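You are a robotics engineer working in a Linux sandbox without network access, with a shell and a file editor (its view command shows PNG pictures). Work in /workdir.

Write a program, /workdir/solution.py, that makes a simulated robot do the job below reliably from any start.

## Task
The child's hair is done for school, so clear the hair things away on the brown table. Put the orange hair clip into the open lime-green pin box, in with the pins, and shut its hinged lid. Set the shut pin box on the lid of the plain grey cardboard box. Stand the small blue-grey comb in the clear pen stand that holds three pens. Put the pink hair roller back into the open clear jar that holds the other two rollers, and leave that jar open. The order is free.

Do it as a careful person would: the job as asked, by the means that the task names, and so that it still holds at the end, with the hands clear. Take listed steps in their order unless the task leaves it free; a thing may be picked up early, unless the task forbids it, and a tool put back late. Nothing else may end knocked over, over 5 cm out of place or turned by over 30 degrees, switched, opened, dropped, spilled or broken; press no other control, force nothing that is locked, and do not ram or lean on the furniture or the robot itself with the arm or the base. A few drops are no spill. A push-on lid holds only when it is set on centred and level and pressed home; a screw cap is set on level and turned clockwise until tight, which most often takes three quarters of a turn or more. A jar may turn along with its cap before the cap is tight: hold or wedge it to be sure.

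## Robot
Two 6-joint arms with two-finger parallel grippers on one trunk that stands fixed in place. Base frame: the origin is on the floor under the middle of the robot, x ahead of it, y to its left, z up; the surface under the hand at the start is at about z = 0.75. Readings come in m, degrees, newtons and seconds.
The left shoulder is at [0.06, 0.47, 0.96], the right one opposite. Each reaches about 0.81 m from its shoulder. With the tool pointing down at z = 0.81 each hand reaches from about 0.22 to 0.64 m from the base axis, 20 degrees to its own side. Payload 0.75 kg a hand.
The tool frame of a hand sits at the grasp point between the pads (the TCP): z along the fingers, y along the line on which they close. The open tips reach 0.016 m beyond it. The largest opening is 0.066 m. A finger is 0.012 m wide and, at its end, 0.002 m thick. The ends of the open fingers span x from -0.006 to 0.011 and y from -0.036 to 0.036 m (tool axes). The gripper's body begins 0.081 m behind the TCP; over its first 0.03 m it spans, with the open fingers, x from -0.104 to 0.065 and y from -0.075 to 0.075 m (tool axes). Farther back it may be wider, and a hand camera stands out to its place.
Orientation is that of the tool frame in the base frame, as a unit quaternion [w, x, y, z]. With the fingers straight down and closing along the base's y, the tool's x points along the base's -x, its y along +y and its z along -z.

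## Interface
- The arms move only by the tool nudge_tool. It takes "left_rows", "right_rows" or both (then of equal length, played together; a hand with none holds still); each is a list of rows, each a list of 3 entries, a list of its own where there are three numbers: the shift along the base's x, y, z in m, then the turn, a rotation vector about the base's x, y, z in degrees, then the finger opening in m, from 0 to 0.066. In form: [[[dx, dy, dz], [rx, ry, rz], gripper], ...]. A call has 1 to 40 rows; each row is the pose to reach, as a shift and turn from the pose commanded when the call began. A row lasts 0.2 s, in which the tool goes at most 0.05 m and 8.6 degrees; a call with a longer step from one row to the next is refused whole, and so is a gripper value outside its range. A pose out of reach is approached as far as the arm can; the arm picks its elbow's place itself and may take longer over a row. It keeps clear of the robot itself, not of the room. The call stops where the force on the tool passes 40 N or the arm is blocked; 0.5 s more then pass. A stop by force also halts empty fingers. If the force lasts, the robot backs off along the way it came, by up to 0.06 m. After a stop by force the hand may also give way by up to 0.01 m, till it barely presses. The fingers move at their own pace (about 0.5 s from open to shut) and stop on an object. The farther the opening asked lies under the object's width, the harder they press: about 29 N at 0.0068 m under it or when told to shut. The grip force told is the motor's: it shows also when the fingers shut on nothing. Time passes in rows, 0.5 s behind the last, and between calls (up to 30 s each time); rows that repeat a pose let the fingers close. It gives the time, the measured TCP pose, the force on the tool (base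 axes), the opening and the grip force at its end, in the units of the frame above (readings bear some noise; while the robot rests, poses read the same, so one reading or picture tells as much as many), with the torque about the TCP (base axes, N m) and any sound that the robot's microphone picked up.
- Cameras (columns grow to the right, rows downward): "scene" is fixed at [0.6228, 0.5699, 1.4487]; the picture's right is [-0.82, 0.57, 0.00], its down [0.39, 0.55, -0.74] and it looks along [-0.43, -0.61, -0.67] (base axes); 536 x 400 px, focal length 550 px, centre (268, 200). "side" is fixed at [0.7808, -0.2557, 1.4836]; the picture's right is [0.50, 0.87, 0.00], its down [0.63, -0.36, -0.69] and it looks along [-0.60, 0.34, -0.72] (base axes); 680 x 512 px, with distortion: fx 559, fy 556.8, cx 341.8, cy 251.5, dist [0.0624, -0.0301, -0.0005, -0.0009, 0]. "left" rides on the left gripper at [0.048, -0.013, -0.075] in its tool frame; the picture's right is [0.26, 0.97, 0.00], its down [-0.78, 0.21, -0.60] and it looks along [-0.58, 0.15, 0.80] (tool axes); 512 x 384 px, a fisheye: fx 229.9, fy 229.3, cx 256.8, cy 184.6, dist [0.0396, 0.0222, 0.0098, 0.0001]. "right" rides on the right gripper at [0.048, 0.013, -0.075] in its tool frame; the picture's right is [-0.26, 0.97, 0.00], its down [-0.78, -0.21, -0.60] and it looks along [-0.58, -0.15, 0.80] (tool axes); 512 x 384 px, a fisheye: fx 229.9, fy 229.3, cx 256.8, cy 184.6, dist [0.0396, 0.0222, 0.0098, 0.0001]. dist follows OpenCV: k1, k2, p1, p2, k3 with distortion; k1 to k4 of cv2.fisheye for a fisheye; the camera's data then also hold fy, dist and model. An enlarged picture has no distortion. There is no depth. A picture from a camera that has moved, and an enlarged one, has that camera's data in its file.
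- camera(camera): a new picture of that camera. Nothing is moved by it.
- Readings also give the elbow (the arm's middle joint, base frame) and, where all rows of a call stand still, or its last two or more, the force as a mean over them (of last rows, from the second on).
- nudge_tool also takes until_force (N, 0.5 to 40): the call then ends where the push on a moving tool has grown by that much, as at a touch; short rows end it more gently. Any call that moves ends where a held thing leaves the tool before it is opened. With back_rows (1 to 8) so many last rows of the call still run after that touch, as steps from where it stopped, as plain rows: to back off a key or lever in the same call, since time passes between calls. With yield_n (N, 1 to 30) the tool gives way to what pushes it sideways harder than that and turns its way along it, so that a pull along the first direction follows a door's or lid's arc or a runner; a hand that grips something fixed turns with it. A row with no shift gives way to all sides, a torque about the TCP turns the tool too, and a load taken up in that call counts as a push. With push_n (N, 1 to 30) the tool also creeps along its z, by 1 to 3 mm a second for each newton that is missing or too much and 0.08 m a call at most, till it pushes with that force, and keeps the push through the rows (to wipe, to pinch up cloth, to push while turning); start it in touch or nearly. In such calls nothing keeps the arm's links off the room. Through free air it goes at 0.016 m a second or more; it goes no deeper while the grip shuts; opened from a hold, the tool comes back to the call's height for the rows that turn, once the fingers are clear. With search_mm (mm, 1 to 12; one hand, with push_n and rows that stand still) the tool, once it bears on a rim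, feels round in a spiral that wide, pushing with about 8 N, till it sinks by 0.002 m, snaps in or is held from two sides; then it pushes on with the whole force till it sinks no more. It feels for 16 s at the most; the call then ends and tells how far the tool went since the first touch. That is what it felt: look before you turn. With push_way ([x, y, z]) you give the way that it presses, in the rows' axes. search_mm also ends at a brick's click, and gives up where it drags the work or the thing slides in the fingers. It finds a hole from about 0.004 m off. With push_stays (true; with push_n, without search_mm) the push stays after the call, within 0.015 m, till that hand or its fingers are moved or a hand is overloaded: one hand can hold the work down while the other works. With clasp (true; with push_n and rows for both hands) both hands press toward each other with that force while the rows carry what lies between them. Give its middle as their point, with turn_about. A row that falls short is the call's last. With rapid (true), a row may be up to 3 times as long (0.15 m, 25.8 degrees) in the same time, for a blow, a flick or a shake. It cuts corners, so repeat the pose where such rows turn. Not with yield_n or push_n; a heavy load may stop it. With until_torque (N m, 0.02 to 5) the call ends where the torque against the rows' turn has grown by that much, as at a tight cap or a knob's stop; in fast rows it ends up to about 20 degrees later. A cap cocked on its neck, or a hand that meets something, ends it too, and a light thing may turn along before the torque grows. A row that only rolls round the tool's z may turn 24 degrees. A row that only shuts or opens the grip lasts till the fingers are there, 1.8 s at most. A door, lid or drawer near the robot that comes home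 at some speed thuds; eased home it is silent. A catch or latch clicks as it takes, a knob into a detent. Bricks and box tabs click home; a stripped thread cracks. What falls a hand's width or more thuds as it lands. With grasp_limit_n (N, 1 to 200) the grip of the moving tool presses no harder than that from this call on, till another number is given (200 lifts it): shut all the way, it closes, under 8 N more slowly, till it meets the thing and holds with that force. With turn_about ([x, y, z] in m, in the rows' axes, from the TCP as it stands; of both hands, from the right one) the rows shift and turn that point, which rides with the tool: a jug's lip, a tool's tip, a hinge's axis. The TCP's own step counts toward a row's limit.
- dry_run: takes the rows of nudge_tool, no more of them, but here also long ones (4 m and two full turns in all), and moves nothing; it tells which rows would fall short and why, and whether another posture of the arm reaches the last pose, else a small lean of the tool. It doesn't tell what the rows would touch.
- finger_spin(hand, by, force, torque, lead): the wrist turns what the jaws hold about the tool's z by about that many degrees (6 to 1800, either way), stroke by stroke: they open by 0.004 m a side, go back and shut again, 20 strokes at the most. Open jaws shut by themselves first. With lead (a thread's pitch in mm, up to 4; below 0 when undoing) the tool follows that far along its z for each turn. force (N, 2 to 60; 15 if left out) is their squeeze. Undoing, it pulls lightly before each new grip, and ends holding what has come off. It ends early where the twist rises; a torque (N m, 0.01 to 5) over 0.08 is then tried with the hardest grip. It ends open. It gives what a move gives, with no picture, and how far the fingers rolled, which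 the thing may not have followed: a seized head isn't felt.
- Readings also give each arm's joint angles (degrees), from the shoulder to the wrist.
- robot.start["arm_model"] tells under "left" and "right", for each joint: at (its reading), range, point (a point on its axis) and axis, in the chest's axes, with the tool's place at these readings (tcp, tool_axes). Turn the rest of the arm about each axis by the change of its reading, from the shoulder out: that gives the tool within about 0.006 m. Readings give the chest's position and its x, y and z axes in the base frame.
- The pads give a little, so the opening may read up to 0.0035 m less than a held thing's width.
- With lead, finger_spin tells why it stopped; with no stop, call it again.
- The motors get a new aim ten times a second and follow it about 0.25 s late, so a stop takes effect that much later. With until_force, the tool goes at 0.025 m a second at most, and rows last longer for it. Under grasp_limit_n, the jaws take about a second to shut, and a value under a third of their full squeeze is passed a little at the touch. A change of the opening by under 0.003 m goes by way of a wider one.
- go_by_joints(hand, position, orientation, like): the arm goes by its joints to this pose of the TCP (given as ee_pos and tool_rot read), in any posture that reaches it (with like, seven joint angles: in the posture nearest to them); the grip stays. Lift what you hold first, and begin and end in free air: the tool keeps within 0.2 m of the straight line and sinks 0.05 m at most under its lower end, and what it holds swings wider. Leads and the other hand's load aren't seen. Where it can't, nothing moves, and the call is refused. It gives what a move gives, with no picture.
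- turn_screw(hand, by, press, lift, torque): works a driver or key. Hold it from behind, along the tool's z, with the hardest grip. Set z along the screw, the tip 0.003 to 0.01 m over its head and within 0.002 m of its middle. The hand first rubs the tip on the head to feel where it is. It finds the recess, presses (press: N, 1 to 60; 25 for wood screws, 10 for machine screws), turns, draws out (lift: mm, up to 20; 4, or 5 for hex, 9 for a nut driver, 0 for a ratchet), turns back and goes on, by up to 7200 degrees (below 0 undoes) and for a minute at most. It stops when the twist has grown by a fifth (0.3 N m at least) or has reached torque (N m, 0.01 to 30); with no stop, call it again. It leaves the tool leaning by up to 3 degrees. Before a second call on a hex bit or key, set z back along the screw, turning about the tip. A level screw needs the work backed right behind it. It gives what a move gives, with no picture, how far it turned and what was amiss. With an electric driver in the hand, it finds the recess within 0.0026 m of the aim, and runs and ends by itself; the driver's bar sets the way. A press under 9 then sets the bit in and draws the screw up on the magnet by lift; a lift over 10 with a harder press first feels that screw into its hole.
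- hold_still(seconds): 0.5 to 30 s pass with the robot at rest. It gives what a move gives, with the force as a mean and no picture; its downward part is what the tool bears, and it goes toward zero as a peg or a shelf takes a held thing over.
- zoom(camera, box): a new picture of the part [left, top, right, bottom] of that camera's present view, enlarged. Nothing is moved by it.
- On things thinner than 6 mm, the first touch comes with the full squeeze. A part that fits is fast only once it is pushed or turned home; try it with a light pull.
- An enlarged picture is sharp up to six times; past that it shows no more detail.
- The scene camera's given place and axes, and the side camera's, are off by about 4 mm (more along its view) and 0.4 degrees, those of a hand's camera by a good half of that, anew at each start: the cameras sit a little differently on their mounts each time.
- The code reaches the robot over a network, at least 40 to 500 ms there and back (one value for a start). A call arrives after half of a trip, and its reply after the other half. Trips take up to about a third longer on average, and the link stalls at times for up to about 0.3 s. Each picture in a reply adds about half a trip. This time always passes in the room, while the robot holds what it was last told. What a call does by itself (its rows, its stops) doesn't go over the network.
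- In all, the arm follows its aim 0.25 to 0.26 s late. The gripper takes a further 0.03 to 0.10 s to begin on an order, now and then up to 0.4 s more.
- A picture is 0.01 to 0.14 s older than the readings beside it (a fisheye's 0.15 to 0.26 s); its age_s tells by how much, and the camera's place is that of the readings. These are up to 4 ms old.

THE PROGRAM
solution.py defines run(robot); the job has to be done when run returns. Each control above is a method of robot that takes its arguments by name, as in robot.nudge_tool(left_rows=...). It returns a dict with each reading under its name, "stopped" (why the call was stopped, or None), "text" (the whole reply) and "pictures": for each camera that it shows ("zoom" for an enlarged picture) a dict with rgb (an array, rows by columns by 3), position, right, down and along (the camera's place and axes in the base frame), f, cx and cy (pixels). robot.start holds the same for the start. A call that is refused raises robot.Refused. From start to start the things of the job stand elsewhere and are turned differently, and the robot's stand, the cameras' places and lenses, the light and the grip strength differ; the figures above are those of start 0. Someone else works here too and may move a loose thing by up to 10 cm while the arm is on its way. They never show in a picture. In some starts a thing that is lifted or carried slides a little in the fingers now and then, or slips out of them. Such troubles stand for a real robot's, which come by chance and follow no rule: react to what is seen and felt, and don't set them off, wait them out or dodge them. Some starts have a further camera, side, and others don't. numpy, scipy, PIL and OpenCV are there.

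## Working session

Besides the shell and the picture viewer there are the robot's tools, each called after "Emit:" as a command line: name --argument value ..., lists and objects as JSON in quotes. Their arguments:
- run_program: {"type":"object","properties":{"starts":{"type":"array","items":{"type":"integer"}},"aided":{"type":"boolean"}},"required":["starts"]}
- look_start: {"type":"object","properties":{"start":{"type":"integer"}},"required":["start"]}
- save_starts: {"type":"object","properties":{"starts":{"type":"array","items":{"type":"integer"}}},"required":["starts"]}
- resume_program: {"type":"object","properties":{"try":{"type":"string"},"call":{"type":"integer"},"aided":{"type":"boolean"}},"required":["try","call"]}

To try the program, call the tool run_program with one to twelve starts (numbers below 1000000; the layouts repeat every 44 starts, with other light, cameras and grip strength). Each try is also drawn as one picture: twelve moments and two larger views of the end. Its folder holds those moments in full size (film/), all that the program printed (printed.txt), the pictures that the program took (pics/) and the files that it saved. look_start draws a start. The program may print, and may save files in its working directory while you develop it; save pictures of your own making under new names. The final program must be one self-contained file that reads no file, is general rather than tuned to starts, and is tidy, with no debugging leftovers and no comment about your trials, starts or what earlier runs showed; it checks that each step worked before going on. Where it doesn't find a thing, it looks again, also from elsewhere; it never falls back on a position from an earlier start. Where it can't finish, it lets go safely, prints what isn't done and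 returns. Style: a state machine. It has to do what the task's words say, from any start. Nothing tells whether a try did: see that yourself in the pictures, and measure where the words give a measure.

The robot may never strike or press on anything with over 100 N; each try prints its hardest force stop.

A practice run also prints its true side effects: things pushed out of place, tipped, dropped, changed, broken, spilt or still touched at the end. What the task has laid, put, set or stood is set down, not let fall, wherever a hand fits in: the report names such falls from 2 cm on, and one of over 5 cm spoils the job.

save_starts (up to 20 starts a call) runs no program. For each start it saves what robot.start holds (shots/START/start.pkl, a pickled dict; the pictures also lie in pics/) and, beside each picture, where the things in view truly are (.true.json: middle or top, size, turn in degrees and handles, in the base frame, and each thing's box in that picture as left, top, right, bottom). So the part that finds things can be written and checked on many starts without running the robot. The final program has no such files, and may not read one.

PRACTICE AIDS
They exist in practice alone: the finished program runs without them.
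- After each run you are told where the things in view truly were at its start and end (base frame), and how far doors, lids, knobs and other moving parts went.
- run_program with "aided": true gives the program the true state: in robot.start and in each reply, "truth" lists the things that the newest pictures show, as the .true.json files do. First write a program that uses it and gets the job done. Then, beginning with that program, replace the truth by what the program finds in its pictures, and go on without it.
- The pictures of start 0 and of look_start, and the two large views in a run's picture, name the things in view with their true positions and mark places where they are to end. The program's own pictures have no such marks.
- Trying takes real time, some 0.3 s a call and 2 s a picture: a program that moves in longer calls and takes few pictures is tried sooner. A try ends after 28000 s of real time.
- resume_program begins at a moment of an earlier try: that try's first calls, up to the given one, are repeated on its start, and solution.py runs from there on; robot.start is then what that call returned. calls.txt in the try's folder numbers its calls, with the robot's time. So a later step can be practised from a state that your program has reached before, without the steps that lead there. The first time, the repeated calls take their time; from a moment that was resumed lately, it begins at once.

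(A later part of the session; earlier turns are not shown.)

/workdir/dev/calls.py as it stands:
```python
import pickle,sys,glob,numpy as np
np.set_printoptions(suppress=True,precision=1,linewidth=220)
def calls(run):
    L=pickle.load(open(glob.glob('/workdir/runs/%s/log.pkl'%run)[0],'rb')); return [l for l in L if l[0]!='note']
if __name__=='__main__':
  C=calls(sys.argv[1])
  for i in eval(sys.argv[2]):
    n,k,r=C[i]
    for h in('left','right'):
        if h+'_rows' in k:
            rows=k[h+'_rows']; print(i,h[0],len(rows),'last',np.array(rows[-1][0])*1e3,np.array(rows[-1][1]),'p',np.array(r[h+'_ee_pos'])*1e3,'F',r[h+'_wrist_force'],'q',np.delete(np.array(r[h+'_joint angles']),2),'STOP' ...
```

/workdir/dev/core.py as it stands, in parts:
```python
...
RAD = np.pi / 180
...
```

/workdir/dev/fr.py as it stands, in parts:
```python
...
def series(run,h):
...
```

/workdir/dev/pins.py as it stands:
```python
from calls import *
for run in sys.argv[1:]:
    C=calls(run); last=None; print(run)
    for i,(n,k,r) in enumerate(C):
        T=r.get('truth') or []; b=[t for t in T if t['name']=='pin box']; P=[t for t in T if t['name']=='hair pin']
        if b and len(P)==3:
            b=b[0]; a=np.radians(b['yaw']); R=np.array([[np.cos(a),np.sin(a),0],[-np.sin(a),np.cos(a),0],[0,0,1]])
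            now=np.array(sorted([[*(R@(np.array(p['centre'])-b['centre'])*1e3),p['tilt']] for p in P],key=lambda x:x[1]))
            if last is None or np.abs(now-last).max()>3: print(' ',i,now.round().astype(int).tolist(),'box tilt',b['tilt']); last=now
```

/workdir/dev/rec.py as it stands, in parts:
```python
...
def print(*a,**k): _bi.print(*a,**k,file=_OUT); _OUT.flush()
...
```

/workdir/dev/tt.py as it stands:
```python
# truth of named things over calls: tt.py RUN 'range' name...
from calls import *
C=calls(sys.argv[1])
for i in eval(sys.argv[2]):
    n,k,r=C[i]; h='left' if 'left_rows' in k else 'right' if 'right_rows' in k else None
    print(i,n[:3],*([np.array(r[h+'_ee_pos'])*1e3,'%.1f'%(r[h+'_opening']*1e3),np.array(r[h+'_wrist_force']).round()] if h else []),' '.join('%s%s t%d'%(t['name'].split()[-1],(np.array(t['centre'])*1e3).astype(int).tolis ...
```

```bash
cd /workdir/dev; python3 rep.py 031_start19 031_start18 2>&1 | cut -c1-220
```

```text
##### 031_start19
  roller> r9.3 | roller>jar l6.0 | roller>jar l6.0 | roller>jar l6.0 | comb>stand l2.8
      !! stopped 169 stopped in row 12 (left hand): the held thing left the tool; the commanded e71
      ~~ 169 heard thud
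      Trouble: the left arm stopped: stopped in row 12 (left hand): the held thing left the tool; the commanded pose is now the measured one
      follow comb #187 [53.6 78.3] 89.2° q0.54
      pin box (641,-155) -17° q0.48 | grey box (596,101) 46° q0.46 | jar (456,44) 0° q0.51 | stand (376,151) 46° q0.49 | comb (334,83) 134° q0.54 | clip (59
  comb> l10.0 | comb>stand l3.4
      !! stopped 230 stopped in row 1 (left hand): the held thing left the tool; the commanded p e58
      !! stopped 236 stopped in row 7 (left hand): the held thing left the tool; the commanded p e54
      Trouble: the left arm stopped: stopped in row 7 (left hand): the held thing left the tool; the commanded pose is now the measured one
      pin box (641,-155) -17° q0.49 | grey box (595,102) 46° q0.50 | jar (455,44) 0° q0.46 | stand (375,151) 46° q0.44 | comb (282,58) 150° q0.53 | clip (59
  comb>stand l3.2
      >> #259-260 fine comb [-3. 34. 0.] yaw 60.0 60.0 tilt 90
      >> #260-261 fine comb [-3. 35. 0.] yaw 60.0 61.0 tilt 90
      follow comb #262 LOST [0. 0.] 0.0° q0.60
      follow comb #263 LOST [0. 0.] 0.0° q0.60
      Trouble: the comb is no longer where it was
      follow comb #280 [-6.1 68.9] 0.8° q0.49
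      pin box (641,-155) -17° q0.47 | grey box (596,102) 45° q0.46 | jar (455,44) 0° q0.50 | stand (375,151) 46° q0.49 | comb (277,127) 151° q0.49 | clip (5
  comb> l7.1 | comb>stand l3.4 | pin box> r11.6 | clip>pin r4.4
      hold #399 SLID 11.2 q 0.23 0.27 0.34 [-2.4 -1.2 8.7] -4.6°
  pin box>lid r0.7 | pin box> r10.3
      !! stopped 449 stopped in row 9 (right hand): the held thing left the tool; the commanded e58
      Trouble: the right arm stopped: stopped in row 9 (right hand): the held thing left the tool; the commanded pose is now the measured one
      Not done: set the pin box on the grey box
      real 678 s, cpu 107 s, calls 450 looks 10F 166 203
##### 031_start18
  roller> r8.7 | roller>jar l5.2 | comb>stand l2.8
      !! stopped 105 stopped in row 9 (left hand): the held thing left the tool; the commanded p e73
      Trouble: the left arm stopped: stopped in row 9 (left hand): the held thing left the tool; the commanded pose is now the measured one
      follow comb #123 [35.8 32.7] -1.0° q0.49
      pin box (546,-50) -142° q0.45 | grey box (605,89) 45° q0.48 | jar (465,30) 0° q0.46 | stand (385,138) 45° q0.44 | comb (325,24) 45° q0.49 | clip (668,
  comb>stand l7.2 | clip>pin r9.7
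      >> #172-173 orange hair clip [ 1. -6. -1.] yaw -7.0 -1.0 tilt 44
      Trouble: the fingers did not close on the clip
      >> #173-174 orange hair clip [ 1. 0. 38.] yaw -1.0 -2.0 tilt 48
      >> #174-175 orange hair clip [-202. -258. 192.] yaw -2.0 -115.0 tilt 66
      >> #177-178 orange hair clip [-1. 19. -1.] yaw 175.0 174.0 tilt 74
      follow clip #190 LOST [0. 0.] 0.0° q0.47
      >> #190-191 orange hair clip [ 213. 352. -113.] yaw 179.0 -68.0 tilt 59
      >> #192-193 orange hair clip [27. 55. 28.] yaw -68.0 159.0 tilt 91
      stowed clip False [ 3. -46.8 3.9] q0.17
      pin box (546,-50) -142° q0.49 | grey box (605,90) 45° q0.50 | jar (464,30) 0° q0.43 | stand (384,138) 46° q0.42 | clip (515,-15) -69° q0.17
  clip>pin r7.4
      >> #196-197 orange hair clip [ 11. -1. -74.] yaw 150.0 109.0 tilt 90
      follow clip #198 [50. 5.9] -168.8° q0.42
  pin box> r11.8
      >> #199-200 orange hair clip [-49. 13. 7.] yaw 109.0 -141.0 tilt 77
      >> #201-202 orange hair clip [ 14. -20. -4.] yaw -141.0 -141.0 tilt 76
      >> #202-203 orange hair clip [ 12. 10. -38.] yaw -141.0 -141.0 tilt 76
      >> #203-204 orange hair clip [ -1. -1. -16.] yaw -141.0 -141.0 tilt 76
      >> #205-206 orange hair clip [-14. 23. -23.] yaw -141.0 -131.0 tilt 163
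      >> #206-207 orange hair clip [ 1. 8. -7.] yaw -131.0 -96.0 tilt 130
  pin box> r5.7 | pin box> r5.7 | pin box> r5.7
      hold #302 SLID 2.4 q 0.21 0.21 0.39 [ 0.1 -0.1 1.7] -1.8°
  pin box> r5.7 | pin box> r5.7 | pin box>lid r5.7 | pin box> r5.8 | pin box> r5.8
      lowered #442 err [-1.6 -3.7 -3.3] 0.7°
  pin box> r5.8
      hold #476 SLID 2.1 q 0.23 0.31 0.33 [-1.8 0.9 2.6] -0.3°
  pin box>lid r5.8 | pin box> r5.9
      lowered #530 err [-1.2 -2.9 -1.7] 0.2°
      Not done: put the clip into the pin box
      Not done: shut the pin box
      Not done: set the pin box on the grey box
      real 1022 s, cpu 252 s, calls 551 looks 72 95 102F 131 140 216F
```

```bash
cd /workdir/dev && python3 - <<'E'
from calls import *
for run,rs in (('031_start19',[range(163,171),range(226,238),range(443,450)]),('031_start18',[range(100,107)]),('025_start20',[range(95,101),range(290,296)])):
  C=calls(run); print(run)
  for R in rs:
    for i in R:
        n,k,r=C[i]; h='left' if 'left_rows' in k else 'right' if 'right_rows' in k else None
        if not h: continue
        T=[t for t in r.get('truth') or [] if t['name'] in(('pin box',) if i>285 else ('fine comb',))]
        print(i,len(k[h+'_rows']),k.get('grasp_limit_n'),np.array(r[h+'_ee_pos'])*1e3,'o %.1f F %.1f'%(r[h+'_opening']*1e3,r[h+'_grip_force']),*[(np.array(t['centre'])*1e3,t['tilt']) for t in T],(r['stopped'] or '')[:18],r.get('heard',''))
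    print()
E
sed -n '/roller -> jar/,+12p' ../runs/031_start19/out.txt | head -40 | cut -c1-170
```

```text
031_start19
163 1 None [309.2  22.7 767.6] o 49.6 F 5.1 (array([284.,   1., 751.]), 90)  
164 3 2 [309.1  21.9 767.8] o 35.6 F 4.2 (array([284.,   1., 751.]), 90)  
165 3 20 [310.4  20.2 768. ] o 28.2 F 19.1 (array([286.,  -3., 752.]), 90)  
167 6 None [309.9  20.  796. ] o 28.2 F 18.7 (array([285.,  -3., 780.]), 90)  
169 31 None [310.5  20.8 921.4] o 0.0 F 25.7 (array([340.,  73., 751.]), 90) stopped in row 12  thud
170 3 20 [310.5  20.9 920.9] o 0.0 F 25.5 (array([340.,  73., 751.]), 90)  

226 4 None [321.1  30.1 778.8] o 48.5 F 0.1 (array([288.,  52., 751.]), 90)  
227 2 None [321.2  29.3 771.2] o 48.5 F 0.2 (array([288.,  52., 751.]), 90)  
228 1 None [320.6  29.  767.7] o 48.0 F 0.1 (array([288.,  52., 751.]), 90)  
229 1 None [320.5  28.9 767.7] o 47.9 F 0.1 (array([288.,  52., 751.]), 90)  
230 3 2 [320.   28.3 767.8] o 29.5 F 0.8 (array([287.,  51., 751.]), 90) stopped in row 1 ( 
231 3 2 [319.8  28.1 767.9] o 28.6 F 3.5 (array([286.,  51., 752.]), 90)  
232 3 20 [319.8  28.1 767.9] o 28.2 F 17.7 (array([286.,  51., 752.]), 90)  
234 6 None [319.   29.2 791.9] o 28.2 F 17.3 (array([285.,  52., 776.]), 91)  
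236 36 None [319.   28.6 864.3] o 0.2 F 26.2 (array([289.,  49., 751.]), 90) stopped in row 7 ( 
237 3 20 [318.9  28.8 863.2] o 0.2 F 26.0 (array([289.,  49., 751.]), 90)  

443 1 None [ 478.7 -122.   775.1] o 66.3 F 0.1 (array([ 468., -106.,  760.]), 0)  
444 3 2 [ 479.2 -121.6  774.9] o 59.5 F 4.2 (array([ 469., -105.,  760.]), 0)  
445 3 20 [ 479.3 -121.5  774.9] o 58.8 F 17.5 (array([ 469., -105.,  760.]), 0)  
447 6 None [ 480.1 -121.5  803. ] o 58.8 F 17.7 (array([ 470., -105.,  788.]), 1)  
449 9 None [463.6 -93.5 820.5] o 23.5 F 0.2 (array([452., -89., 760.]), 0) stopped in row 9 ( 

031_start18
100 3 2 [311.9  26.3 766.5] o 37.0 F 3.0 (array([284.,   1., 751.]), 90)  
101 3 20 [312.4  25.4 766.6] o 28.1 F 18.2 (array([286.,  -3., 752.]), 90)  
103 6 None [313.6  24.  792.8] o 28.1 F 18.5 (array([287.,  -4., 778.]), 90)  
105 35 None [314.5  22.3 887.4] o 0.0 F 11.9 (array([321.,  29., 751.]), 90) stopped in row 9 ( 
106 3 20 [314.5  22.7 886.6] o 0.0 F 12.3 (array([321.,  29., 751.]), 90)  

025_start20
95 2 None [313.3  34.3 770.1] o 48.0 F 0.0 (array([284.,   1., 751.]), 90)  
96 1 None [316.1  33.3 768.4] o 48.1 F 1.3 (array([284.,   1., 751.]), 90)  
97 1 None [316.2  33.3 768.5] o 48.2 F 1.6 (array([284.,   1., 751.]), 90)  
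98 3 20 [314.1  34.3 768.5] o 28.1 F 18.4 (array([283.,   0., 752.]), 90)  
100 6 None [313.1  33.2 796. ] o 0.1 F 11.0 (array([282.,   1., 751.]), 90) stopped in row 6 ( 

290 1 None [410.7 -70.2 771.4] o 66.0 F 0.1 (array([430., -97., 760.]), 0)  
291 3 20 [411.1 -71.2 772.2] o 58.9 F 19.1 (array([430., -97., 760.]), 0)  
293 6 None [410.1 -72.8 796.6] o 58.9 F 19.4 (array([429., -98., 784.]), 1)  
295 29 None [425.4 -49.6 905. ] o 20.3 F 0.2 (array([420., -47., 760.]), 0) stopped in row 10  

  plan roller roller -> jar left 6.0 (402,-60,52) tilt 24 az -75 cam up => (458,33,73) tilt 24 az -75 cam up
== pick roller call 53
  follow roller #56  [0.  0.1] 0.0° q0.60 
  follow roller #60  [-0.2 -0. ] 0.0° q0.58 
  lowered #63 err [-0.2 -2.  -0.5] 0.3°
  grip #65 20.9 z 51.0
== deliver roller call 67
  hold #68  20.9 q 0.42 0.44 0.44 [ 0.1 -0.  -1.4] -3.0°
  placing None (401,-62,50) tilt 24 az -74 cam up 1.8s
  hold #70  20.9 q 0.40 0.42 0.43 [-0.2 -0.3 -0.8] -3.4°
  lowered #73 err [-0.5 -0.1 -0.7] 0.2°
== verify roller call 76
  follow roller #82  [ 0.2 -0.1] 0.0° q0.59 
  plan roller roller -> jar left 6.0 (400,-60,52) tilt 24 az -75 cam up => (458,33,73) tilt 24 az -75 cam up
== pick roller call 82
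  follow roller #87  [-0.4  0.1] 0.0° q0.57 
  follow roller #91  [-0.1  0.1] 0.0° q0.59 
  lowered #94 err [-0.8 -0.1  1.3] 0.3°
   >> #94-95 hair roller [-3. -1.  0.] yaw 171.0 171.0 tilt 0
  grip #96 21.3 z 49.2
== deliver roller call 98
  hold #99  21.3 q 0.44 0.44 0.45 [ 0.9 -0.2 -0.8] 3.0°
  placing jar (459,34,68) tilt 23 az -75 cam up rel [  5. -14.  21.] 0.0s
  hold #102  21.3 q 0.39 0.39 0.42 [ 0.7 -0.5 -1.5] 0.8°
  confirm jar True [ 0.8 -0.7] q0.39
  placing None (360,-77,48) tilt 23 az -90 cam up 1.7s
  plan roller roller -> jar left 6.0 (360,-80,52) tilt 24 az -90 cam up => (459,32,73) tilt 24 az -75 cam up
== pick roller call 117
  follow roller #121  [-0.4  0.1] 0.0° q0.58 
  follow roller #125  [0.3 0.2] 0.0° q0.59 
  lowered #128 err [ 1.5 -2.2  1.4] 0.4°
   >> #128-129 hair roller [ 4. -1.  0.] yaw 156.0 155.0 tilt 1
  grip #130 21.1 z 52.9
== deliver roller call 132
  hold #133  21.1 q 0.45 0.47 0.46 [ 0.  -0.1 -0.2] 0.2°
  placing jar (460,29,73) tilt 25 az -74 cam up rel [  4.3 -12.1  21. ] 0.0s
  hold #136  21.1 q 0.29 0.35 0.34 [-1.2 -0.  -1.8] -1.4°
  confirm jar True [-0. -0.] q0.31
  placing jar (460,29,73) tilt 25 az -74 cam up rel [  4.3 -12.1  21. ] 0.0s
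```

```bash
cd /workdir/dev && python3 tt.py 031_start18 'range(164,179)' 'orange hair clip' 'orange hair clip jaw' | cut -c1-200; grep -n -A14 'plan clip' ../runs/031_start18/out.txt | head -24 | cut -c1-170; python3 - <<'E'
from calls import *
C=calls('031_start18')
for i in range(168,176):
    n,k,r=C[i]; print(i,n,k.get('grasp_limit_n'),'o %.1f F %.1f'%(r['right_opening']*1e3,r['right_grip_force']),k['right_rows'][-1][2] if 'right_rows' in k else '', [t for t in r['truth'] if t['name']=='orange hair clip'] if i in(168,172,173) else '')
E
cat vw.py
```

```text
164 nud [ 630.3 -136.8  849.9] 27.7 [-10.  -6.   3.] clip[663,-113,751]t0jaw[666,-113,758]t0 []
165 nud [ 654.6 -122.   817.7] 27.7 [-25. -15.   2.] clip[663,-113,751]t0jaw[666,-113,758]t0 
166 nud [ 658.  -119.9  801.4] 27.7 [-24. -13.   5.] clip[663,-113,751]t0jaw[666,-113,758]t0 
167 cam clip[663,-113,751]t0jaw[666,-113,758]t0 
168 nud [ 658.3 -123.6  781.7] 27.7 [6. 4. 5.] clip[663,-113,751]t0jaw[666,-113,758]t0 
169 nud [ 656.8 -125.1  772.4] 27.7 [-15. -10.   6.] clip[663,-113,751]t0jaw[666,-113,758]t0 
170 nud [ 657.7 -122.6  772.6] 27.7 [-11.  -8.   5.] clip[663,-113,751]t0jaw[666,-113,758]t0 
171 nud [ 658.  -119.4  771.9] 10.6 [12.  5.  4.] clip[664,-110,751]t2jaw[666,-109,758]t0 
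172 nud [ 658.  -116.8  775.6] 1.1 [-6. -1.  5.] clip[663,-111,756]t66jaw[667,-105,759]t0 
173 nud [ 658.3 -113.7  778.5] 28.0 [19. 11. -0.] clip[664,-117,755]t44jaw[667,-113,760]t0 
174 nud [ 658.5 -112.7  816.9] 28.1 [-2. -3. -8.] clip[665,-117,793]t48jaw[667,-112,798]t0 
175 nud [ 472.6 -384.9 1006.4] 28.1 [16.  4.  2.] clip[463,-375,985]t66jaw[466,-381,986]t0 
176 nud [ 279.5 -460.3 1018.6] 28.1 [11. -1.  3.] clip[281,-447,1000]t73jaw[277,-453,1000]t0 
177 cam clip[281,-447,1000]t73jaw[277,-453,1000]t0 
178 nud [ 278.2 -460.1 1017.6] 65.9 [10.  2.  4.] clip[280,-428,1000]t74jaw[276,-434,1000]t0 
84:  plan clip clip -> pin box right 9.7 (670,-116,7) tilt 35 az 31 cam up => (548,-50,19) tilt 35 az 21 cam up
85-== pick clip call 159
86-  follow clip #163  [0.8 0.5] -0.3° q0.46 
87-  follow clip #167  [ 0.  -0.8] 0.3° q0.47 
88-  lowered #170 err [0.2 0.  1. ] 0.1°
89-   >> #170-171 orange hair clip [1. 3. 0.] yaw 2.0 -1.0 tilt 2
90-   >> #171-172 orange hair clip [-1. -1.  5.] yaw -1.0 -7.0 tilt 66
91-  grip #172 1.1 z 11.5
92-   >> #172-173 orange hair clip [ 1. -6. -1.] yaw -7.0 -1.0 tilt 44
93-Trouble: the fingers did not close on the clip
94-== recover clip call 173
95-   >> #173-174 orange hair clip [ 1.  0. 38.] yaw -1.0 -2.0 tilt 48
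96-== survey clip call 174
97-   >> #174-175 orange hair clip [-202. -258.  192.] yaw -2.0 -115.0 tilt 66
98-   >> #177-178 orange hair clip [-1. 19. -1.] yaw 175.0 174.0 tilt 74
--
111:  plan clip clip -> pin box right 7.4 (514,-13,9) tilt 27 az 71 cam up => (547,-48,17) tilt 27 az 28 cam up
112-== pick clip call 195
113-   >> #196-197 orange hair clip [ 11.  -1. -74.] yaw 150.0 109.0 tilt 90
114-  follow clip #198  [50.   5.9] -168.8° q0.42 
115-== choose clip call 198
116:  plan clip pin box -> None right 11.8 (518,-38,12) tilt 15 az 38 cam dn => (420,-49,13) tilt 15 az -30 cam dn
117-== pick pin box call 198
118-   >> #199-200 orange hair clip [-49.  13.   7.] yaw 109.0 -141.0 tilt 77
168 nudge_tool None o 27.7 F 0.1 0.028 [{'name': 'orange hair clip', 'centre': [0.663, -0.113, 0.751], 'size': [0.05, 0.012, 0.002], 'yaw': 2.0, 'tilt': 0, 'foot_top_z': [0.75, 0.752]}]
169 nudge_tool None o 27.7 F 0.3 0.028 
170 nudge_tool None o 27.7 F 0.1 0.028 
171 nudge_tool 2 o 10.6 F 3.7 0.0 
172 nudge_tool 20 o 1.1 F 17.6 0.0 [{'name': 'orange hair clip', 'centre': [0.663, -0.111, 0.756], 'size': [0.05, 0.012, 0.002], 'yaw': -7.0, 'tilt': 66, 'foot_top_z': [0.75, 0.762]}]
173 nudge_tool 20 o 28.0 F 0.0 0.028 [{'name': 'orange hair clip', 'centre': [0.664, -0.117, 0.755], 'size': [0.05, 0.012, 0.002], 'yaw': -1.0, 'tilt': 44, 'foot_top_z': [0.75, 0.76]}]
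174 nudge_tool None o 28.1 F 0.1 0.028 
175 nudge_tool None o 28.1 F 0.1 0.028 
from lg import *
import glob
def run_views(run):
    path=glob.glob('/workdir/runs/%s/log.pkl'%(run if '_' in str(run) else '%03d_*'%int(run)))[0]
    st,V=views(path)
    for v in V:
        v.hidden=np.unpackbits(v.info['hidden'])[:v.hidden.size].reshape(v.hidden.shape)
        v.things={k:Sighting(Pose(*p),a,1) for k,(p,a) in v.info['things'].items()}; v.tool=Pose(*v.info['tool'])
        v.held=v.info['held'] and v.tool@Pose(*v.info['held']).inv()
    return {v.info['n']:v for v in V}
def over(w,v,name,S,col):
    sh=SHAPES['ring' if name=='roller' and col!=(255,255,0) and upright(S.pose) else name]
    parts=[S.pose.apply(p) for p in sh.parts(S.angle)]; A=np.vstack(parts)
    a,b,t,_=edge_probes(v,sh,parts); dots(w,(A[a]+t*(A[b]-A[a]))[::2],col)
def show(v,size=None,X=None,px=384,marks=True):
    w=v.at(v.pose); w.rgb=v.rgb.copy()
    if size: w=crop(v,v.tool.p+v.tool.R[:,2]*0.02 if X is None else X,size,px)
    if marks:
        for k,S in v.things.items():
            if v.held is not None and k==v.info['name']: over(w,v,k,S._replace(pose=v.held),(255,255,0))
            else: over(w,v,k,S,(0,255,255))
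    return w.rgb
if __name__=='__main__':
    V=run_views(sys.argv[1]); ims=[];lab=[]
    for a in sys.argv[2:]:
        a=a.split(':'); v=V[int(a[0])]; X=None
        if len(a)>2 and a[2] in v.things: X=v.things[a[2]].pose.apply(SHAPES[a[2]].points).mean(0)
        ims.append(show(v,float(a[1]) if len(a)>1 and a[1] else None,X,marks=a[-1]!='raw')); lab.append(a[0])
    sheet(ims,3 if ims[0].shape[1]>400 else 4,'../v/a.png',lab)
```

```bash
cd /workdir/dev && python3 rep.py 031_start38 031_start24 '031_start1' 031_start3 2>&1 | grep -v '^  *$' | awk '/#####/{p=($2!="031_start19" && $2!="031_start18")} p' | cut -c1-200; python3 pins.py 031_start24 031_start1 031_start17 031_start30 031_start3 031_start38 031_start19| cut -c1-140; python3 pins.py 031_start18 | head -8
```

```text
##### 031_start38
      pin box (519,-134) 111° q0.43 | grey box (605,158) 45° q0.48 | jar (464,102) 0° q0.45 | stand (387,209) 45° q0.40 | comb (289,68) 45° q0.52 | clip (52
  comb>stand l2.8 | pin box> r6.0
      hold #71 SLID 2.2 q 0.18 0.20 0.29 [4.9 1.2 3.4] 3.7°
      follow pin box #86 [ 6.6 -2.1] 2.3° q0.46 lid 101.5
  clip>pin l6.9
      hold #108 SLID 11.7 q 0.26 0.33 0.39 [-3.2 1.4 12.4] 0.6°
      stowed clip False [ 0.6 -0.7 16.8] q0.30
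      Trouble: the clip is not seen in its place
      follow clip #138 LOST [0. 0.] 0.0° q0.30
      pin box (306,77) 92° q0.49 | grey box (605,158) 45° q0.39 | jar (464,103) 0° q0.51 | stand (387,209) 45° q0.46 | roller (379,-3) 0° q0.43
  roller>jar l6.4
      >> #164-165 roller jar [ 2. -6. 3.] yaw -45.0 -45.0 tilt 10
      >> #165-166 roller jar [-2. -6. 2.] yaw -45.0 -44.0 tilt 16
      >> #166-167 roller jar [ 1. 4. -7.] yaw -44.0 -45.0 tilt 0
      follow jar #178 [ 1.8 -8.9] 0.0° q0.38
  pin box>lid l1.3 | pin box>grey l5.1
      real 404 s, cpu 58 s, calls 235 looks 9F 35 74F 132F
##### 031_start24
  roller> r9.7 | roller>jar l6.4
      lowered #62 err [ 3.3 -1.2 2.2] 0.5°
  comb>stand l2.8 | pin box> r8.9
      lowered #132 err [-3.4 -0.2 -3.7] 0.8°
      >> #145-146 pin box [ 0. -15. 0.] yaw 179.0 180.0 tilt 1
      follow pin box #152 [ 1.1 -14. ] -0.2° q0.50 lid 108.0
  clip>pin r5.1 | pin box>lid r0.7
      >> #193-194 orange hair clip [0. 8. 0.] yaw 178.0 178.0 tilt 0
      >> #193-194 pin box [0. 8. 0.] yaw 180.0 180.0 tilt 0
      follow pin box #203 [0.8 9.9] 0.8° q0.46 lid -0.5
  pin box>grey l4.9
      real 394 s, cpu 53 s, calls 244 looks 9F 93 100F 239F
##### 031_start1
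  roller> r9.1 | roller>jar l5.7 | comb>stand l2.8
      >> #92-93 fine comb [13. 50. 0.] yaw -45.0 -44.0 tilt 90
      >> #93-94 fine comb [ 4. 12. 0.] yaw -44.0 -44.0 tilt 90
      follow comb #94 [14.7 49.9] 0.8° q0.47
      >> #94-95 fine comb [ 4. 14. 0.] yaw -44.0 -44.0 tilt 90
  comb>stand r2.9
      follow comb #100 [ 8.3 27.3] -0.0° q0.59
  comb>stand r2.9
      >> #125-126 pen stand [-4. -5. 0.] yaw -46.0 -49.0 tilt 0
      follow stand #139 [-2.7 -3.6] -4.4° q0.39
  pin box> r10.0 | clip>pin r2.5 | pin box>lid r0.9 | pin box>grey l5.3
      real 449 s, cpu 72 s, calls 261 looks 5F 11 40 66 90 94F 107 114 116 189F 227 231 237F 239
##### 031_start17
      pin box (561,27) -60° q0.46 | grey box (569,196) 45° q0.44 | jar (427,140) 0° q0.48 | stand (350,246) 45° q0.42 | comb (251,105) 45° q0.52 | clip (445
  roller>jar l7.4 | comb>stand l3.1
      !! stopped 69 stopped in row 2 (left hand): the force on the tool passed its limit at 41 e110
      hold #76 SLID 28.0 q 0.34 0.47 0.42 [-0.4 0.1 3.1] 1.0°
  pin box> l7.0 | clip>pin r2.8
      >> #131-132 orange hair clip [ 25. -18. 0.] yaw -122.0 -130.0 tilt 0
      >> #132-133 orange hair clip [ 45. -33. 0.] yaw -130.0 -142.0 tilt 0
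      follow clip #134 [ 69.9 -50.8] -20.3° q0.26
  clip>pin r2.9
      hold #155 SLID 11.6 q 0.28 0.35 0.38 [-1.9 -0.4 4.6] -0.8°
  pin box>lid l0.6 | pin box>grey l4.5
      real 366 s, cpu 51 s, calls 228 looks 9F 63 71F 73
##### 031_start3
  roller>jar l7.2 | comb>stand l2.9
      !! stopped 69 stopped in row 3 (left hand): the force on the tool passed its limit at 40 e96
  pin box> r6.9 | clip>pin r3.3
      follow clip #126 [-0.7 1.1] 0.6° q0.22
      hold #142 SLID 11.3 q 0.26 0.30 0.35 [-0.8 -0.9 6.4] -3.8°
  pin box>lid l0.6 | pin box>grey l4.5
      real 367 s, cpu 46 s, calls 214 looks 10F 71 160
##### 031_start30
  roller> r8.7 | roller>jar l5.3 | comb>stand l2.8
      >> #93-94 fine comb [ 38. -40. 0.] yaw -45.0 -35.0 tilt 90
      follow comb #95 [ 38. -40.9] 10.2° q0.42
  comb>stand l2.8 | pin box> r9.8 | clip>pin r2.8
      follow clip #166 [ 1.2 -0.7] -4.1° q0.21
      follow clip #170 [-0.8 0.1] 3.5° q0.21
      hold #179 SLID 11.3 q 0.20 0.22 0.27 [-3.3 -0.4 7.2] -17.0°
      hold #183 SLID 11.3 q 0.32 0.44 0.46 [-0.5 0.1 -1.8] 8.7°
  pin box>lid r0.8 | pin box>grey l4.6
      real 399 s, cpu 54 s, calls 255 looks 10F 95
##### 031_start38
      pin box (519,-134) 111° q0.43 | grey box (605,158) 45° q0.48 | jar (464,102) 0° q0.45 | stand (387,209) 45° q0.40 | comb (289,68) 45° q0.52 | clip (52
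  comb>stand l2.8 | pin box> r6.0
      hold #71 SLID 2.2 q 0.18 0.20 0.29 [4.9 1.2 3.4] 3.7°
      follow pin box #86 [ 6.6 -2.1] 2.3° q0.46 lid 101.5
  clip>pin l6.9
      hold #108 SLID 11.7 q 0.26 0.33 0.39 [-3.2 1.4 12.4] 0.6°
      stowed clip False [ 0.6 -0.7 16.8] q0.30
      Trouble: the clip is not seen in its place
      follow clip #138 LOST [0. 0.] 0.0° q0.30
      pin box (306,77) 92° q0.49 | grey box (605,158) 45° q0.39 | jar (464,103) 0° q0.51 | stand (387,209) 45° q0.46 | roller (379,-3) 0° q0.43
  roller>jar l6.4
      >> #164-165 roller jar [ 2. -6. 3.] yaw -45.0 -45.0 tilt 10
      >> #165-166 roller jar [-2. -6. 2.] yaw -45.0 -44.0 tilt 16
      >> #166-167 roller jar [ 1. 4. -7.] yaw -44.0 -45.0 tilt 0
      follow jar #178 [ 1.8 -8.9] 0.0° q0.38
  pin box>lid l1.3 | pin box>grey l5.1
      real 404 s, cpu 58 s, calls 235 looks 9F 35 74F 132F
031_start24
  23 [[0, -14, -5, 0], [0, -1, -5, 0], [0, 13, -5, 0]] box tilt 0
  146 [[-1, -15, -4, 5], [-1, 0, -4, 1], [-1, 14, -4, 1]] box tilt 1
  147 [[0, -13, -5, 0], [-1, 0, -5, 0], [-1, 14, -5, 0]] box tilt 0
031_start1
  6 [[0, -15, -5, 0], [1, -1, -5, 0], [0, 14, -5, 0]] box tilt 0
031_start17
  23 [[0, -15, -5, 0], [0, -1, -5, 0], [0, 13, -5, 0]] box tilt 0
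031_start30
  7 [[0, -15, -5, 0], [1, -1, -5, 0], [1, 14, -5, 0]] box tilt 0
031_start3
  24 [[1, -15, -5, 0], [1, -1, -5, 0], [1, 13, -5, 0]] box tilt 0
031_start38
  0 [[0, -15, -5, 0], [0, -1, -5, 0], [0, 13, -5, 0]] box tilt 0
  72 [[0, -15, -4, 5], [0, -1, -5, 5], [0, 13, -6, 5]] box tilt 5
  78 [[0, -15, -5, 0], [0, 0, -5, 0], [1, 14, -5, 0]] box tilt 0
  115 [[0, -16, -5, 0], [2, -4, -5, 0], [2, 18, -5, 0]] box tilt 0
031_start19
  25 [[0, -15, -5, 0], [-1, 0, -5, 0], [0, 14, -5, 0]] box tilt 0
  363 [[2, -17, -8, 38], [2, -4, -8, 38], [1, 11, -7, 38]] box tilt 38
  364 [[5, -18, -4, 5], [5, -5, -5, 5], [5, 10, -6, 5]] box tilt 5
  365 [[6, -18, -5, 1], [6, -4, -5, 1], [6, 10, -5, 1]] box tilt 1
  371 [[5, -14, -5, 0], [6, -4, -5, 0], [5, 10, -5, 0]] box tilt 0
031_start18
  0 [[0, -14, -5, 0], [0, 0, -5, 0], [0, 14, -5, 0]] box tilt 0
  298 [[-4, -14, -5, 0], [-4, 0, -5, 0], [2, 13, -5, 0]] box tilt 0
  308 [[2, -14, -5, 0], [1, 0, -5, 0], [0, 14, -5, 0]] box tilt 0
  424 [[2, -15, -5, 0], [-2, -2, -3, 180], [0, 14, -5, 0]] box tilt 0
  446 [[-22, -18, 7, 31], [-1, -5, -5, 2], [-23, 8, 7, 34]] box tilt 2
  453 [[-8, -19, 3, 21], [-2, -6, -5, 0], [-10, 8, 4, 22]] box tilt 0
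  472 [[-6, -20, -5, 0], [-1, -5, -5, 0], [-8, 8, 3, 21]] box tilt 0
```

```bash
cd /workdir/dev && grep -A22 'plan roller' ../runs/031_start38/out.txt | cut -c1-150; python3 tt.py 031_start38 'range(158,170)' 'roller jar' 'hair roller' | cut -c1-200; python3 vw.py 031_start38 160:0.12:jar 2>&1 | tail -1
```

```text
  plan roller roller -> jar left 6.4 (379,-3,52) tilt 24 az -90 cam up => (466,90,73) tilt 24 az -75 cam up
== pick roller call 144
  follow roller #147  [-0.1  0.3] 0.0° q0.55 
  follow roller #151  [-0.  0.] 0.0° q0.56 
  lowered #154 err [ 2.1 -0.9  0.4] 0.2°
  grip #156 21.2 z 52.6
== deliver roller call 158
  hold #159  21.2 q 0.45 0.45 0.45 [-0.2 -0.   0.2] -0.6°
  placing jar (466,88,73) tilt 24 az -75 cam up rel [  1.7 -13.   21. ] 0.0s
  hold #162  21.2 q 0.37 0.39 0.38 [ 0.2 -0.1 -0.5] -0.3°
  confirm jar True [ 0.1 -0.9] q0.35
  placing jar (466,87,73) tilt 24 az -75 cam up rel [  1.7 -13.   21. ] 0.0s
   >> #163-164 roller jar [ 0. -2.  2.] yaw -45.0 -45.0 tilt 2
   >> #164-165 roller jar [ 2. -6.  3.] yaw -45.0 -45.0 tilt 10
   >> #165-166 roller jar [-2. -6.  2.] yaw -45.0 -44.0 tilt 16
   >> #166-167 roller jar [ 1.  4. -7.] yaw -44.0 -45.0 tilt 0
  lowered #169 err [ 2.4 -0.7  1. ] 0.4°
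== verify roller call 172
  follow jar #178  [ 1.8 -8.9] 0.0° q0.38 
  rings 3 [  3.9 -17.  -15.2   6.7  13.   10.7]
  stowed roller True
== choose roller call 178
  plan lid pin box -> None left 1.3 (243,75,54) tilt 15 az 2 cam dn
158 nud [378.5  10.5 850.1] 21.2 [-0.  0. -9.] roller[375,2,807]t1jar[460,106,794]t0roller[445,110,784]t0roller[471,117,784]t0 []
159 cam roller[375,2,808]t1jar[460,106,794]t0roller[445,110,784]t0roller[471,117,784]t0 
160 nud [459.8 100.  941.2] 21.2 [ 17. -12.  -1.] roller[460,91,899]t1jar[460,106,794]t0roller[445,110,784]t0roller[471,117,784]t0 
161 nud [461.  100.6 933.5] 21.2 [ 2. -2.  6.] roller[461,91,891]t1jar[460,106,794]t0roller[445,110,784]t0roller[471,117,784]t0 
162 cam roller[461,91,891]t1jar[460,106,794]t0roller[445,110,784]t0roller[471,117,784]t0 
163 nud [460.5 100.7 920.8] 21.2 [-8.  6.  2.] roller[460,92,879]t1jar[460,106,794]t0roller[445,110,784]t0roller[471,117,784]t0 
164 nud [462.2  94.5 910.5] 21.2 [ 3. -3.  9.] roller[462,84,869]t2jar[460,104,796]t2roller[445,109,785]t2roller[471,115,785]t2 
165 nud [461.5 104.6 880.1] 21.1 [ 3. -0.  6.] roller[462,86,840]t20jar[462,98,799]t10roller[446,103,790]t10roller[473,110,790]t10 
166 nud [461.1 100.7 866.9] 21.1 [ 2. -0.  6.] roller[461,82,827]t21jar[460,92,801]t16roller[474,105,794]t16roller[443,99,792]t14 
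167 nud [463.7 101.3 855.1] 20.9 [ 2. -2.  6.] roller[463,85,814]t14jar[461,96,794]t0roller[444,102,784]t0roller[475,107,784]t0 
168 nud [460.6 102.2 845.8] 20.9 [ 3. -2.  6.] roller[460,86,805]t14jar[460,96,795]t0roller[443,103,784]t1roller[474,107,784]t0 
169 nud [464.7 101.5 843.5] 20.9 [-11.   8.   3.] roller[464,85,803]t14jar[460,96,794]t0roller[474,107,784]t0roller[443,103,784]t0 
KeyError: 160
```

```bash
cd /workdir/dev && python3 calls.py 031_start38 'range(160,170)'; cat fr2.py | head -50
```

```text
160 l 13 last [77.5 95.4 86.7] [-0.4  0.5 14.7] p [459.8 100.  941.2] F [17.2, -12.5, -1.3] q [ 36.4  25.9  80.6  21.9  54.3 131.4] 
161 l 2 last [  0.3  -0.8 -29.3] [ 1.   1.8 -0.2] p [461.  100.6 933.5] F [2.4, -2.2, 6.4] q [ 36.2  26.3  81.6  22.8  52.8 130.1] 
163 l 2 last [ -1.5  -2.4 -10.8] [ 0.6  0.1 -0.2] p [460.5 100.7 920.8] F [-8.2, 6.0, 2.2] q [ 36.3  27.6  81.6  22.6  52.6 130.4] 
164 l 3 last [  0.6  -1.2 -17.7] [-0.6 -0.6  0.4] p [462.2  94.5 910.5] F [3.0, -2.8, 8.8] q [ 36.7  28.4  82.9  23.8  48.9 129.1] 
165 l 5 last [  1.1   8.5 -27.7] [1.  0.4 0.5] p [461.5 104.6 880.1] F [3.3, -0.3, 5.7] q [ 36.2  30.   86.1  24.   45.4 127.7] 
166 l 3 last [ -1.4  -5.2 -13.4] [-0.4  0.  -0.4] p [461.1 100.7 866.9] F [2.1, -0.5, 6.1] q [ 36.5  31.5  86.2  25.1  43.9 126.3] 
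167 l 3 last [  2.9   3.1 -12.4] [-0.1  0.   0.6] p [463.7 101.3 855.1] F [2.5, -2.4, 5.9] q [ 36.2  32.9  86.5  26.1  42.4 125.3] 
168 l 2 last [-3.3 -1.1 -8.7] [ 0.2 -0.1 -0.4] p [460.6 102.2 845.8] F [3.0, -2.1, 5.5] q [ 36.4  33.2  87.8  26.8  40.8 124.6] 
169 l 1 last [ 8.2 -1.4  2.5] [-0.4 -0.9  0.1] p [464.7 101.5 843.5] F [-10.7, 8.4, 2.9] q [ 36.1  34.   86.9  26.8  40.9 123.7] 
from fr import *
D=[]
for run in('017_start0','023_start1','023_start3','023_start4','023_start30'):
    for h in('left','right'):
        arm,S=series(run,h)
        S=[d for d in S]
        for a,b in zip(S,S[1:]):
            if a and b and np.abs(b['path'][-1]-b['a0']).max()>1e-4: D.append((run,h,a,b))
img=np.full((600,1500,3),255,np.uint8)
cols={'017_start0':(0,0,0),'023_start1':(255,0,0),'023_start3':(0,160,0),'023_start4':(0,0,255),'023_start30':(255,0,255)}
for c,j in enumerate((1,2,4)):
  for r,sg in enumerate((1,-1)):
    x0,y0=c*500+30,r*300+150
    cv2.line(img,(x0,y0),(x0+450,y0),(150,150,150)); 
    for t in range(5): cv2.line(img,(x0+t*100,y0-100),(x0+t*100,y0+100),(220,220,220))
    for t in(-1,1): cv2.line(img,(x0,y0+t*100),(x0+450,y0+t*100),(220,220,220))
    cv2.putText(img,'j%d dir %d'%(j,sg),(x0,y0-125),0,0.5,(0,0,0))
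    for run,h,a,b in D:
        da=(b['path'][-1]-b['a0'])[j]/RAD; pa=(a['q']-a['q0'])[j]/RAD
        last=np.diff(np.r_[a['a0'][j],a['path'][:,j]])[-1]
        if np.sign(da)==sg and pa*sg>0.3 and last*sg>0 and abs(da)<4.5 and b['n']<7:
            dq=(b['q']-b['q0'])[j]/RAD
            cv2.circle(img,(int(x0+abs(da)*100),int(y0-(da-dq)*sg*100)),3,cols[run],-1)
cv2.imwrite('../v/a.png',img[...,::-1])
```

```bash
cd /workdir/dev && cat fr.py | head -40
```

```text
from core import *
from calls import calls
from lg import unpack
import sys
np.set_printoptions(suppress=True,precision=2,linewidth=220)
class R: pass
def series(run,h):
    C=calls(run); r=R(); r.start=unpack(C[0][2]); arm=Arm(r,h); aim=arm.aim; out=[]
    for i,(n,k,rep) in enumerate(C):
        if h+'_rows' not in k: continue
        rows=k[h+'_rows']; q0=arm.q; a0=arm.inverse(aim)
        A=aim.nudged(np.array([np.r_[x[0],np.array(x[1])*RAD] for x in rows])); aim=A[len(rows)-1]; arm.read(rep)
        if rep['stopped']: arm._assume_rest(np.zeros(6)); aim=arm.aim; out.append(None); continue
        out.append(dict(i=i,q0=q0,q=arm.q,a0=a0,path=arm.inverse(A),n=len(rows),droop=arm.q-arm._without_droop(arm.q),F=rep[h+'_wrist_force']))
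    return arm,out
if __name__=='__main__':
  for run in('017_start0','023_start1','023_start3','023_start4','023_start30'):
    for h in('left','right'):
        arm,S=series(run,h)
        if None in S: S=S[:S.index(None)]
        s='%s %s n%d crook %.1f '%(run,h[0],len(S),arm.crook/RAD)
        for j in range(6):
            L={1:[],-1:[]}
            for d in S:
                p=np.r_[d['a0'][j],d['path'][:,j]]; dq=d['q'][j]-d['q0'][j]
                if abs(dq)>0.5*RAD and (np.sign(np.diff(p)[-3:])==np.sign(dq)).all(): L[int(np.sign(dq))].append((p[-1]-d['q'][j]+d['droop'][j])/RAD)
            if L[1] and L[-1]: s+='| %.2f±%.2f '%((np.median(L[1])-np.median(L[-1]))/2,(np.std(L[1])+np.std(L[-1]))/2)
        print(s)
  arm,S=series('023_start30','left')
  for d in S:
    if d and 20<d['i']<33: print(d['i'],d['n'],'daim',(d['path'][-1]-d['a0'])/RAD,'dq',(d['q']-d['q0'])/RAD,'lead',(d['path'][-1]-d['q']+d['droop'])/RAD)
  arm,S=series('023_start4','left')
  for d in S:
    if d and 202<d['i']<211: print(d['i'],d['n'],'daim',(d['path'][-1]-d['a0'])/RAD,'dq',(d['q']-d['q0'])/RAD,'lead',(d['path'][-1]-d['q']+d['droop'])/RAD)
```

```bash
cd /workdir/dev && cat > fr3.py <<'E'
from fr import *
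arm,S=series(sys.argv[1],sys.argv[2]); W=eval(sys.argv[3])
np.set_printoptions(formatter={'float':lambda x:'%5.2f'%x})
for d in S:
    if d and d['i'] in W: print(d['i'],d['n'],'daim',(d['path'][-1]-d['a0'])/RAD,'dq',(d['q']-d['q0'])/RAD,'lead',(d['path'][-1]-d['q']+d['droop'])/RAD)
E
python3 fr3.py 031_start38 left 'range(145,172)'
```

```text
145 3 daim [ 0.00  0.00  0.00  0.00  0.00  0.00] dq [-0.06 -0.02  0.07  0.04 -0.21  0.05] lead [-0.18  1.39 -0.37 -0.05  0.11 -0.20]
146 20 daim [11.14  6.92 -2.14 -21.03 -22.01 -66.17] dq [10.94  7.02 -2.10 -20.99 -21.36 -66.06] lead [ 0.02  1.39 -0.42 -0.09 -0.54 -0.31]
148 3 daim [ 0.00  0.00  0.00  0.00  0.00  0.00] dq [-0.01  0.12 -0.02  0.40 -0.72 -0.73] lead [ 0.03  1.27 -0.40 -0.48  0.18  0.42]
149 4 daim [-2.04  5.82 -3.07 -0.05 -3.23 -0.82] dq [-1.92  5.46 -2.65 -0.21 -2.92 -0.49] lead [-0.09  1.70 -0.83 -0.32 -0.13  0.09]
150 3 daim [ 0.44  1.65  1.35 -0.97 -1.55  1.75] dq [ 0.25  1.62  0.37 -0.61 -1.15  1.25] lead [ 0.10  1.74  0.15 -0.68 -0.53  0.59]
152 3 daim [-0.13  1.76  0.68 -1.31 -2.65  1.49] dq [ 0.02  1.95  0.74 -1.60 -2.99  1.93] lead [-0.05  1.56  0.07 -0.39 -0.19  0.15]
153 2 daim [-0.44  0.62  0.18 -0.15 -0.64  0.17] dq [-0.40  0.45  0.47 -0.30 -0.99  0.07] lead [-0.10  1.73 -0.23 -0.24  0.16  0.25]
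154 1 daim [ 0.52  0.59 -1.19 -0.08 -0.13  0.40] dq [ 0.34  0.82 -0.68 -0.03 -0.02  0.39] lead [ 0.08  1.51 -0.74 -0.30  0.05  0.26]
155 3 daim [ 0.00  0.00  0.00  0.00  0.00  0.00] dq [ 0.06  0.11 -0.19 -0.06 -0.00  0.17] lead [ 0.02  1.40 -0.55 -0.24  0.05  0.10]
156 3 daim [ 0.00  0.00  0.00  0.00  0.00  0.00] dq [ 0.04 -0.03  0.10 -0.25 -0.10  0.32] lead [-0.02  1.43 -0.65  0.01  0.15 -0.23]
158 6 daim [-0.02 -4.92 -1.18  1.75  4.14 -2.20] dq [-0.08 -2.77 -1.04  2.02  4.26 -2.30] lead [ 0.04 -0.74 -0.78 -0.26  0.04 -0.12]
160 13 daim [12.60 -9.98 -0.52  3.74  9.03 -7.78] dq [12.52 -10.12 -0.97  3.84  8.93 -7.84] lead [ 0.12 -0.70 -0.30 -0.37  0.14 -0.06]
161 2 daim [ 0.07  2.84  0.71 -0.83 -1.24  1.09] dq [ 0.24  0.43  0.97 -0.87 -1.46  1.32] lead [-0.05  1.71 -0.56 -0.33  0.35 -0.28]
163 2 daim [-0.48  0.95  0.37  0.39 -0.95 -0.10] dq [-0.10  1.35 -0.03  0.25 -0.10 -0.37] lead [-0.44  1.33 -0.16 -0.18 -0.50 -0.02]
164 3 daim [-0.08  0.96  2.22 -1.30 -3.82  1.62] dq [-0.39  0.77  1.29 -1.38 -3.67  1.40] lead [-0.13  1.52  0.76 -0.11 -0.64  0.20]
165 5 daim [ 0.61  1.72  2.46 -0.57 -3.02  1.65] dq [ 0.49  1.54  3.19 -0.11 -3.47  1.43] lead [-0.01  1.70  0.02 -0.57 -0.19  0.42]
166 3 daim [-0.42  1.53  0.29 -1.31 -1.77  1.43] dq [-0.30  1.50  0.25 -1.05 -1.70  1.28] lead [-0.13  1.74  0.06 -0.84 -0.27  0.57]
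167 3 daim [ 0.45  1.12  0.70 -0.95 -1.69  1.10] dq [ 0.30  1.32  0.28 -1.14 -1.48  1.06] lead [ 0.03  1.55  0.47 -0.65 -0.48  0.61]
168 2 daim [-0.40  0.57  0.81 -0.29 -1.27  0.70] dq [-0.19  0.38  1.33 -0.59 -1.64  0.73] lead [-0.18  1.73 -0.05 -0.35 -0.11  0.58]
169 1 daim [ 0.36  0.57 -1.35  0.05 -0.15  0.30] dq [ 0.22  0.83 -1.01  0.01  0.22  0.73] lead [-0.05  1.47 -0.39 -0.32 -0.48  0.16]
170 3 daim [ 0.00  0.00  0.00  0.00  0.00  0.00] dq [ 0.05  0.05 -0.10  0.21 -0.24 -0.14] lead [-0.10  1.42 -0.29 -0.53 -0.23  0.30]
171 12 daim [-0.28 -5.89 -2.70  2.94  6.24 -3.85] dq [-0.27 -3.82 -1.78  2.73  5.35 -3.66] lead [-0.11 -0.67 -1.19 -0.32  0.66  0.11]
```

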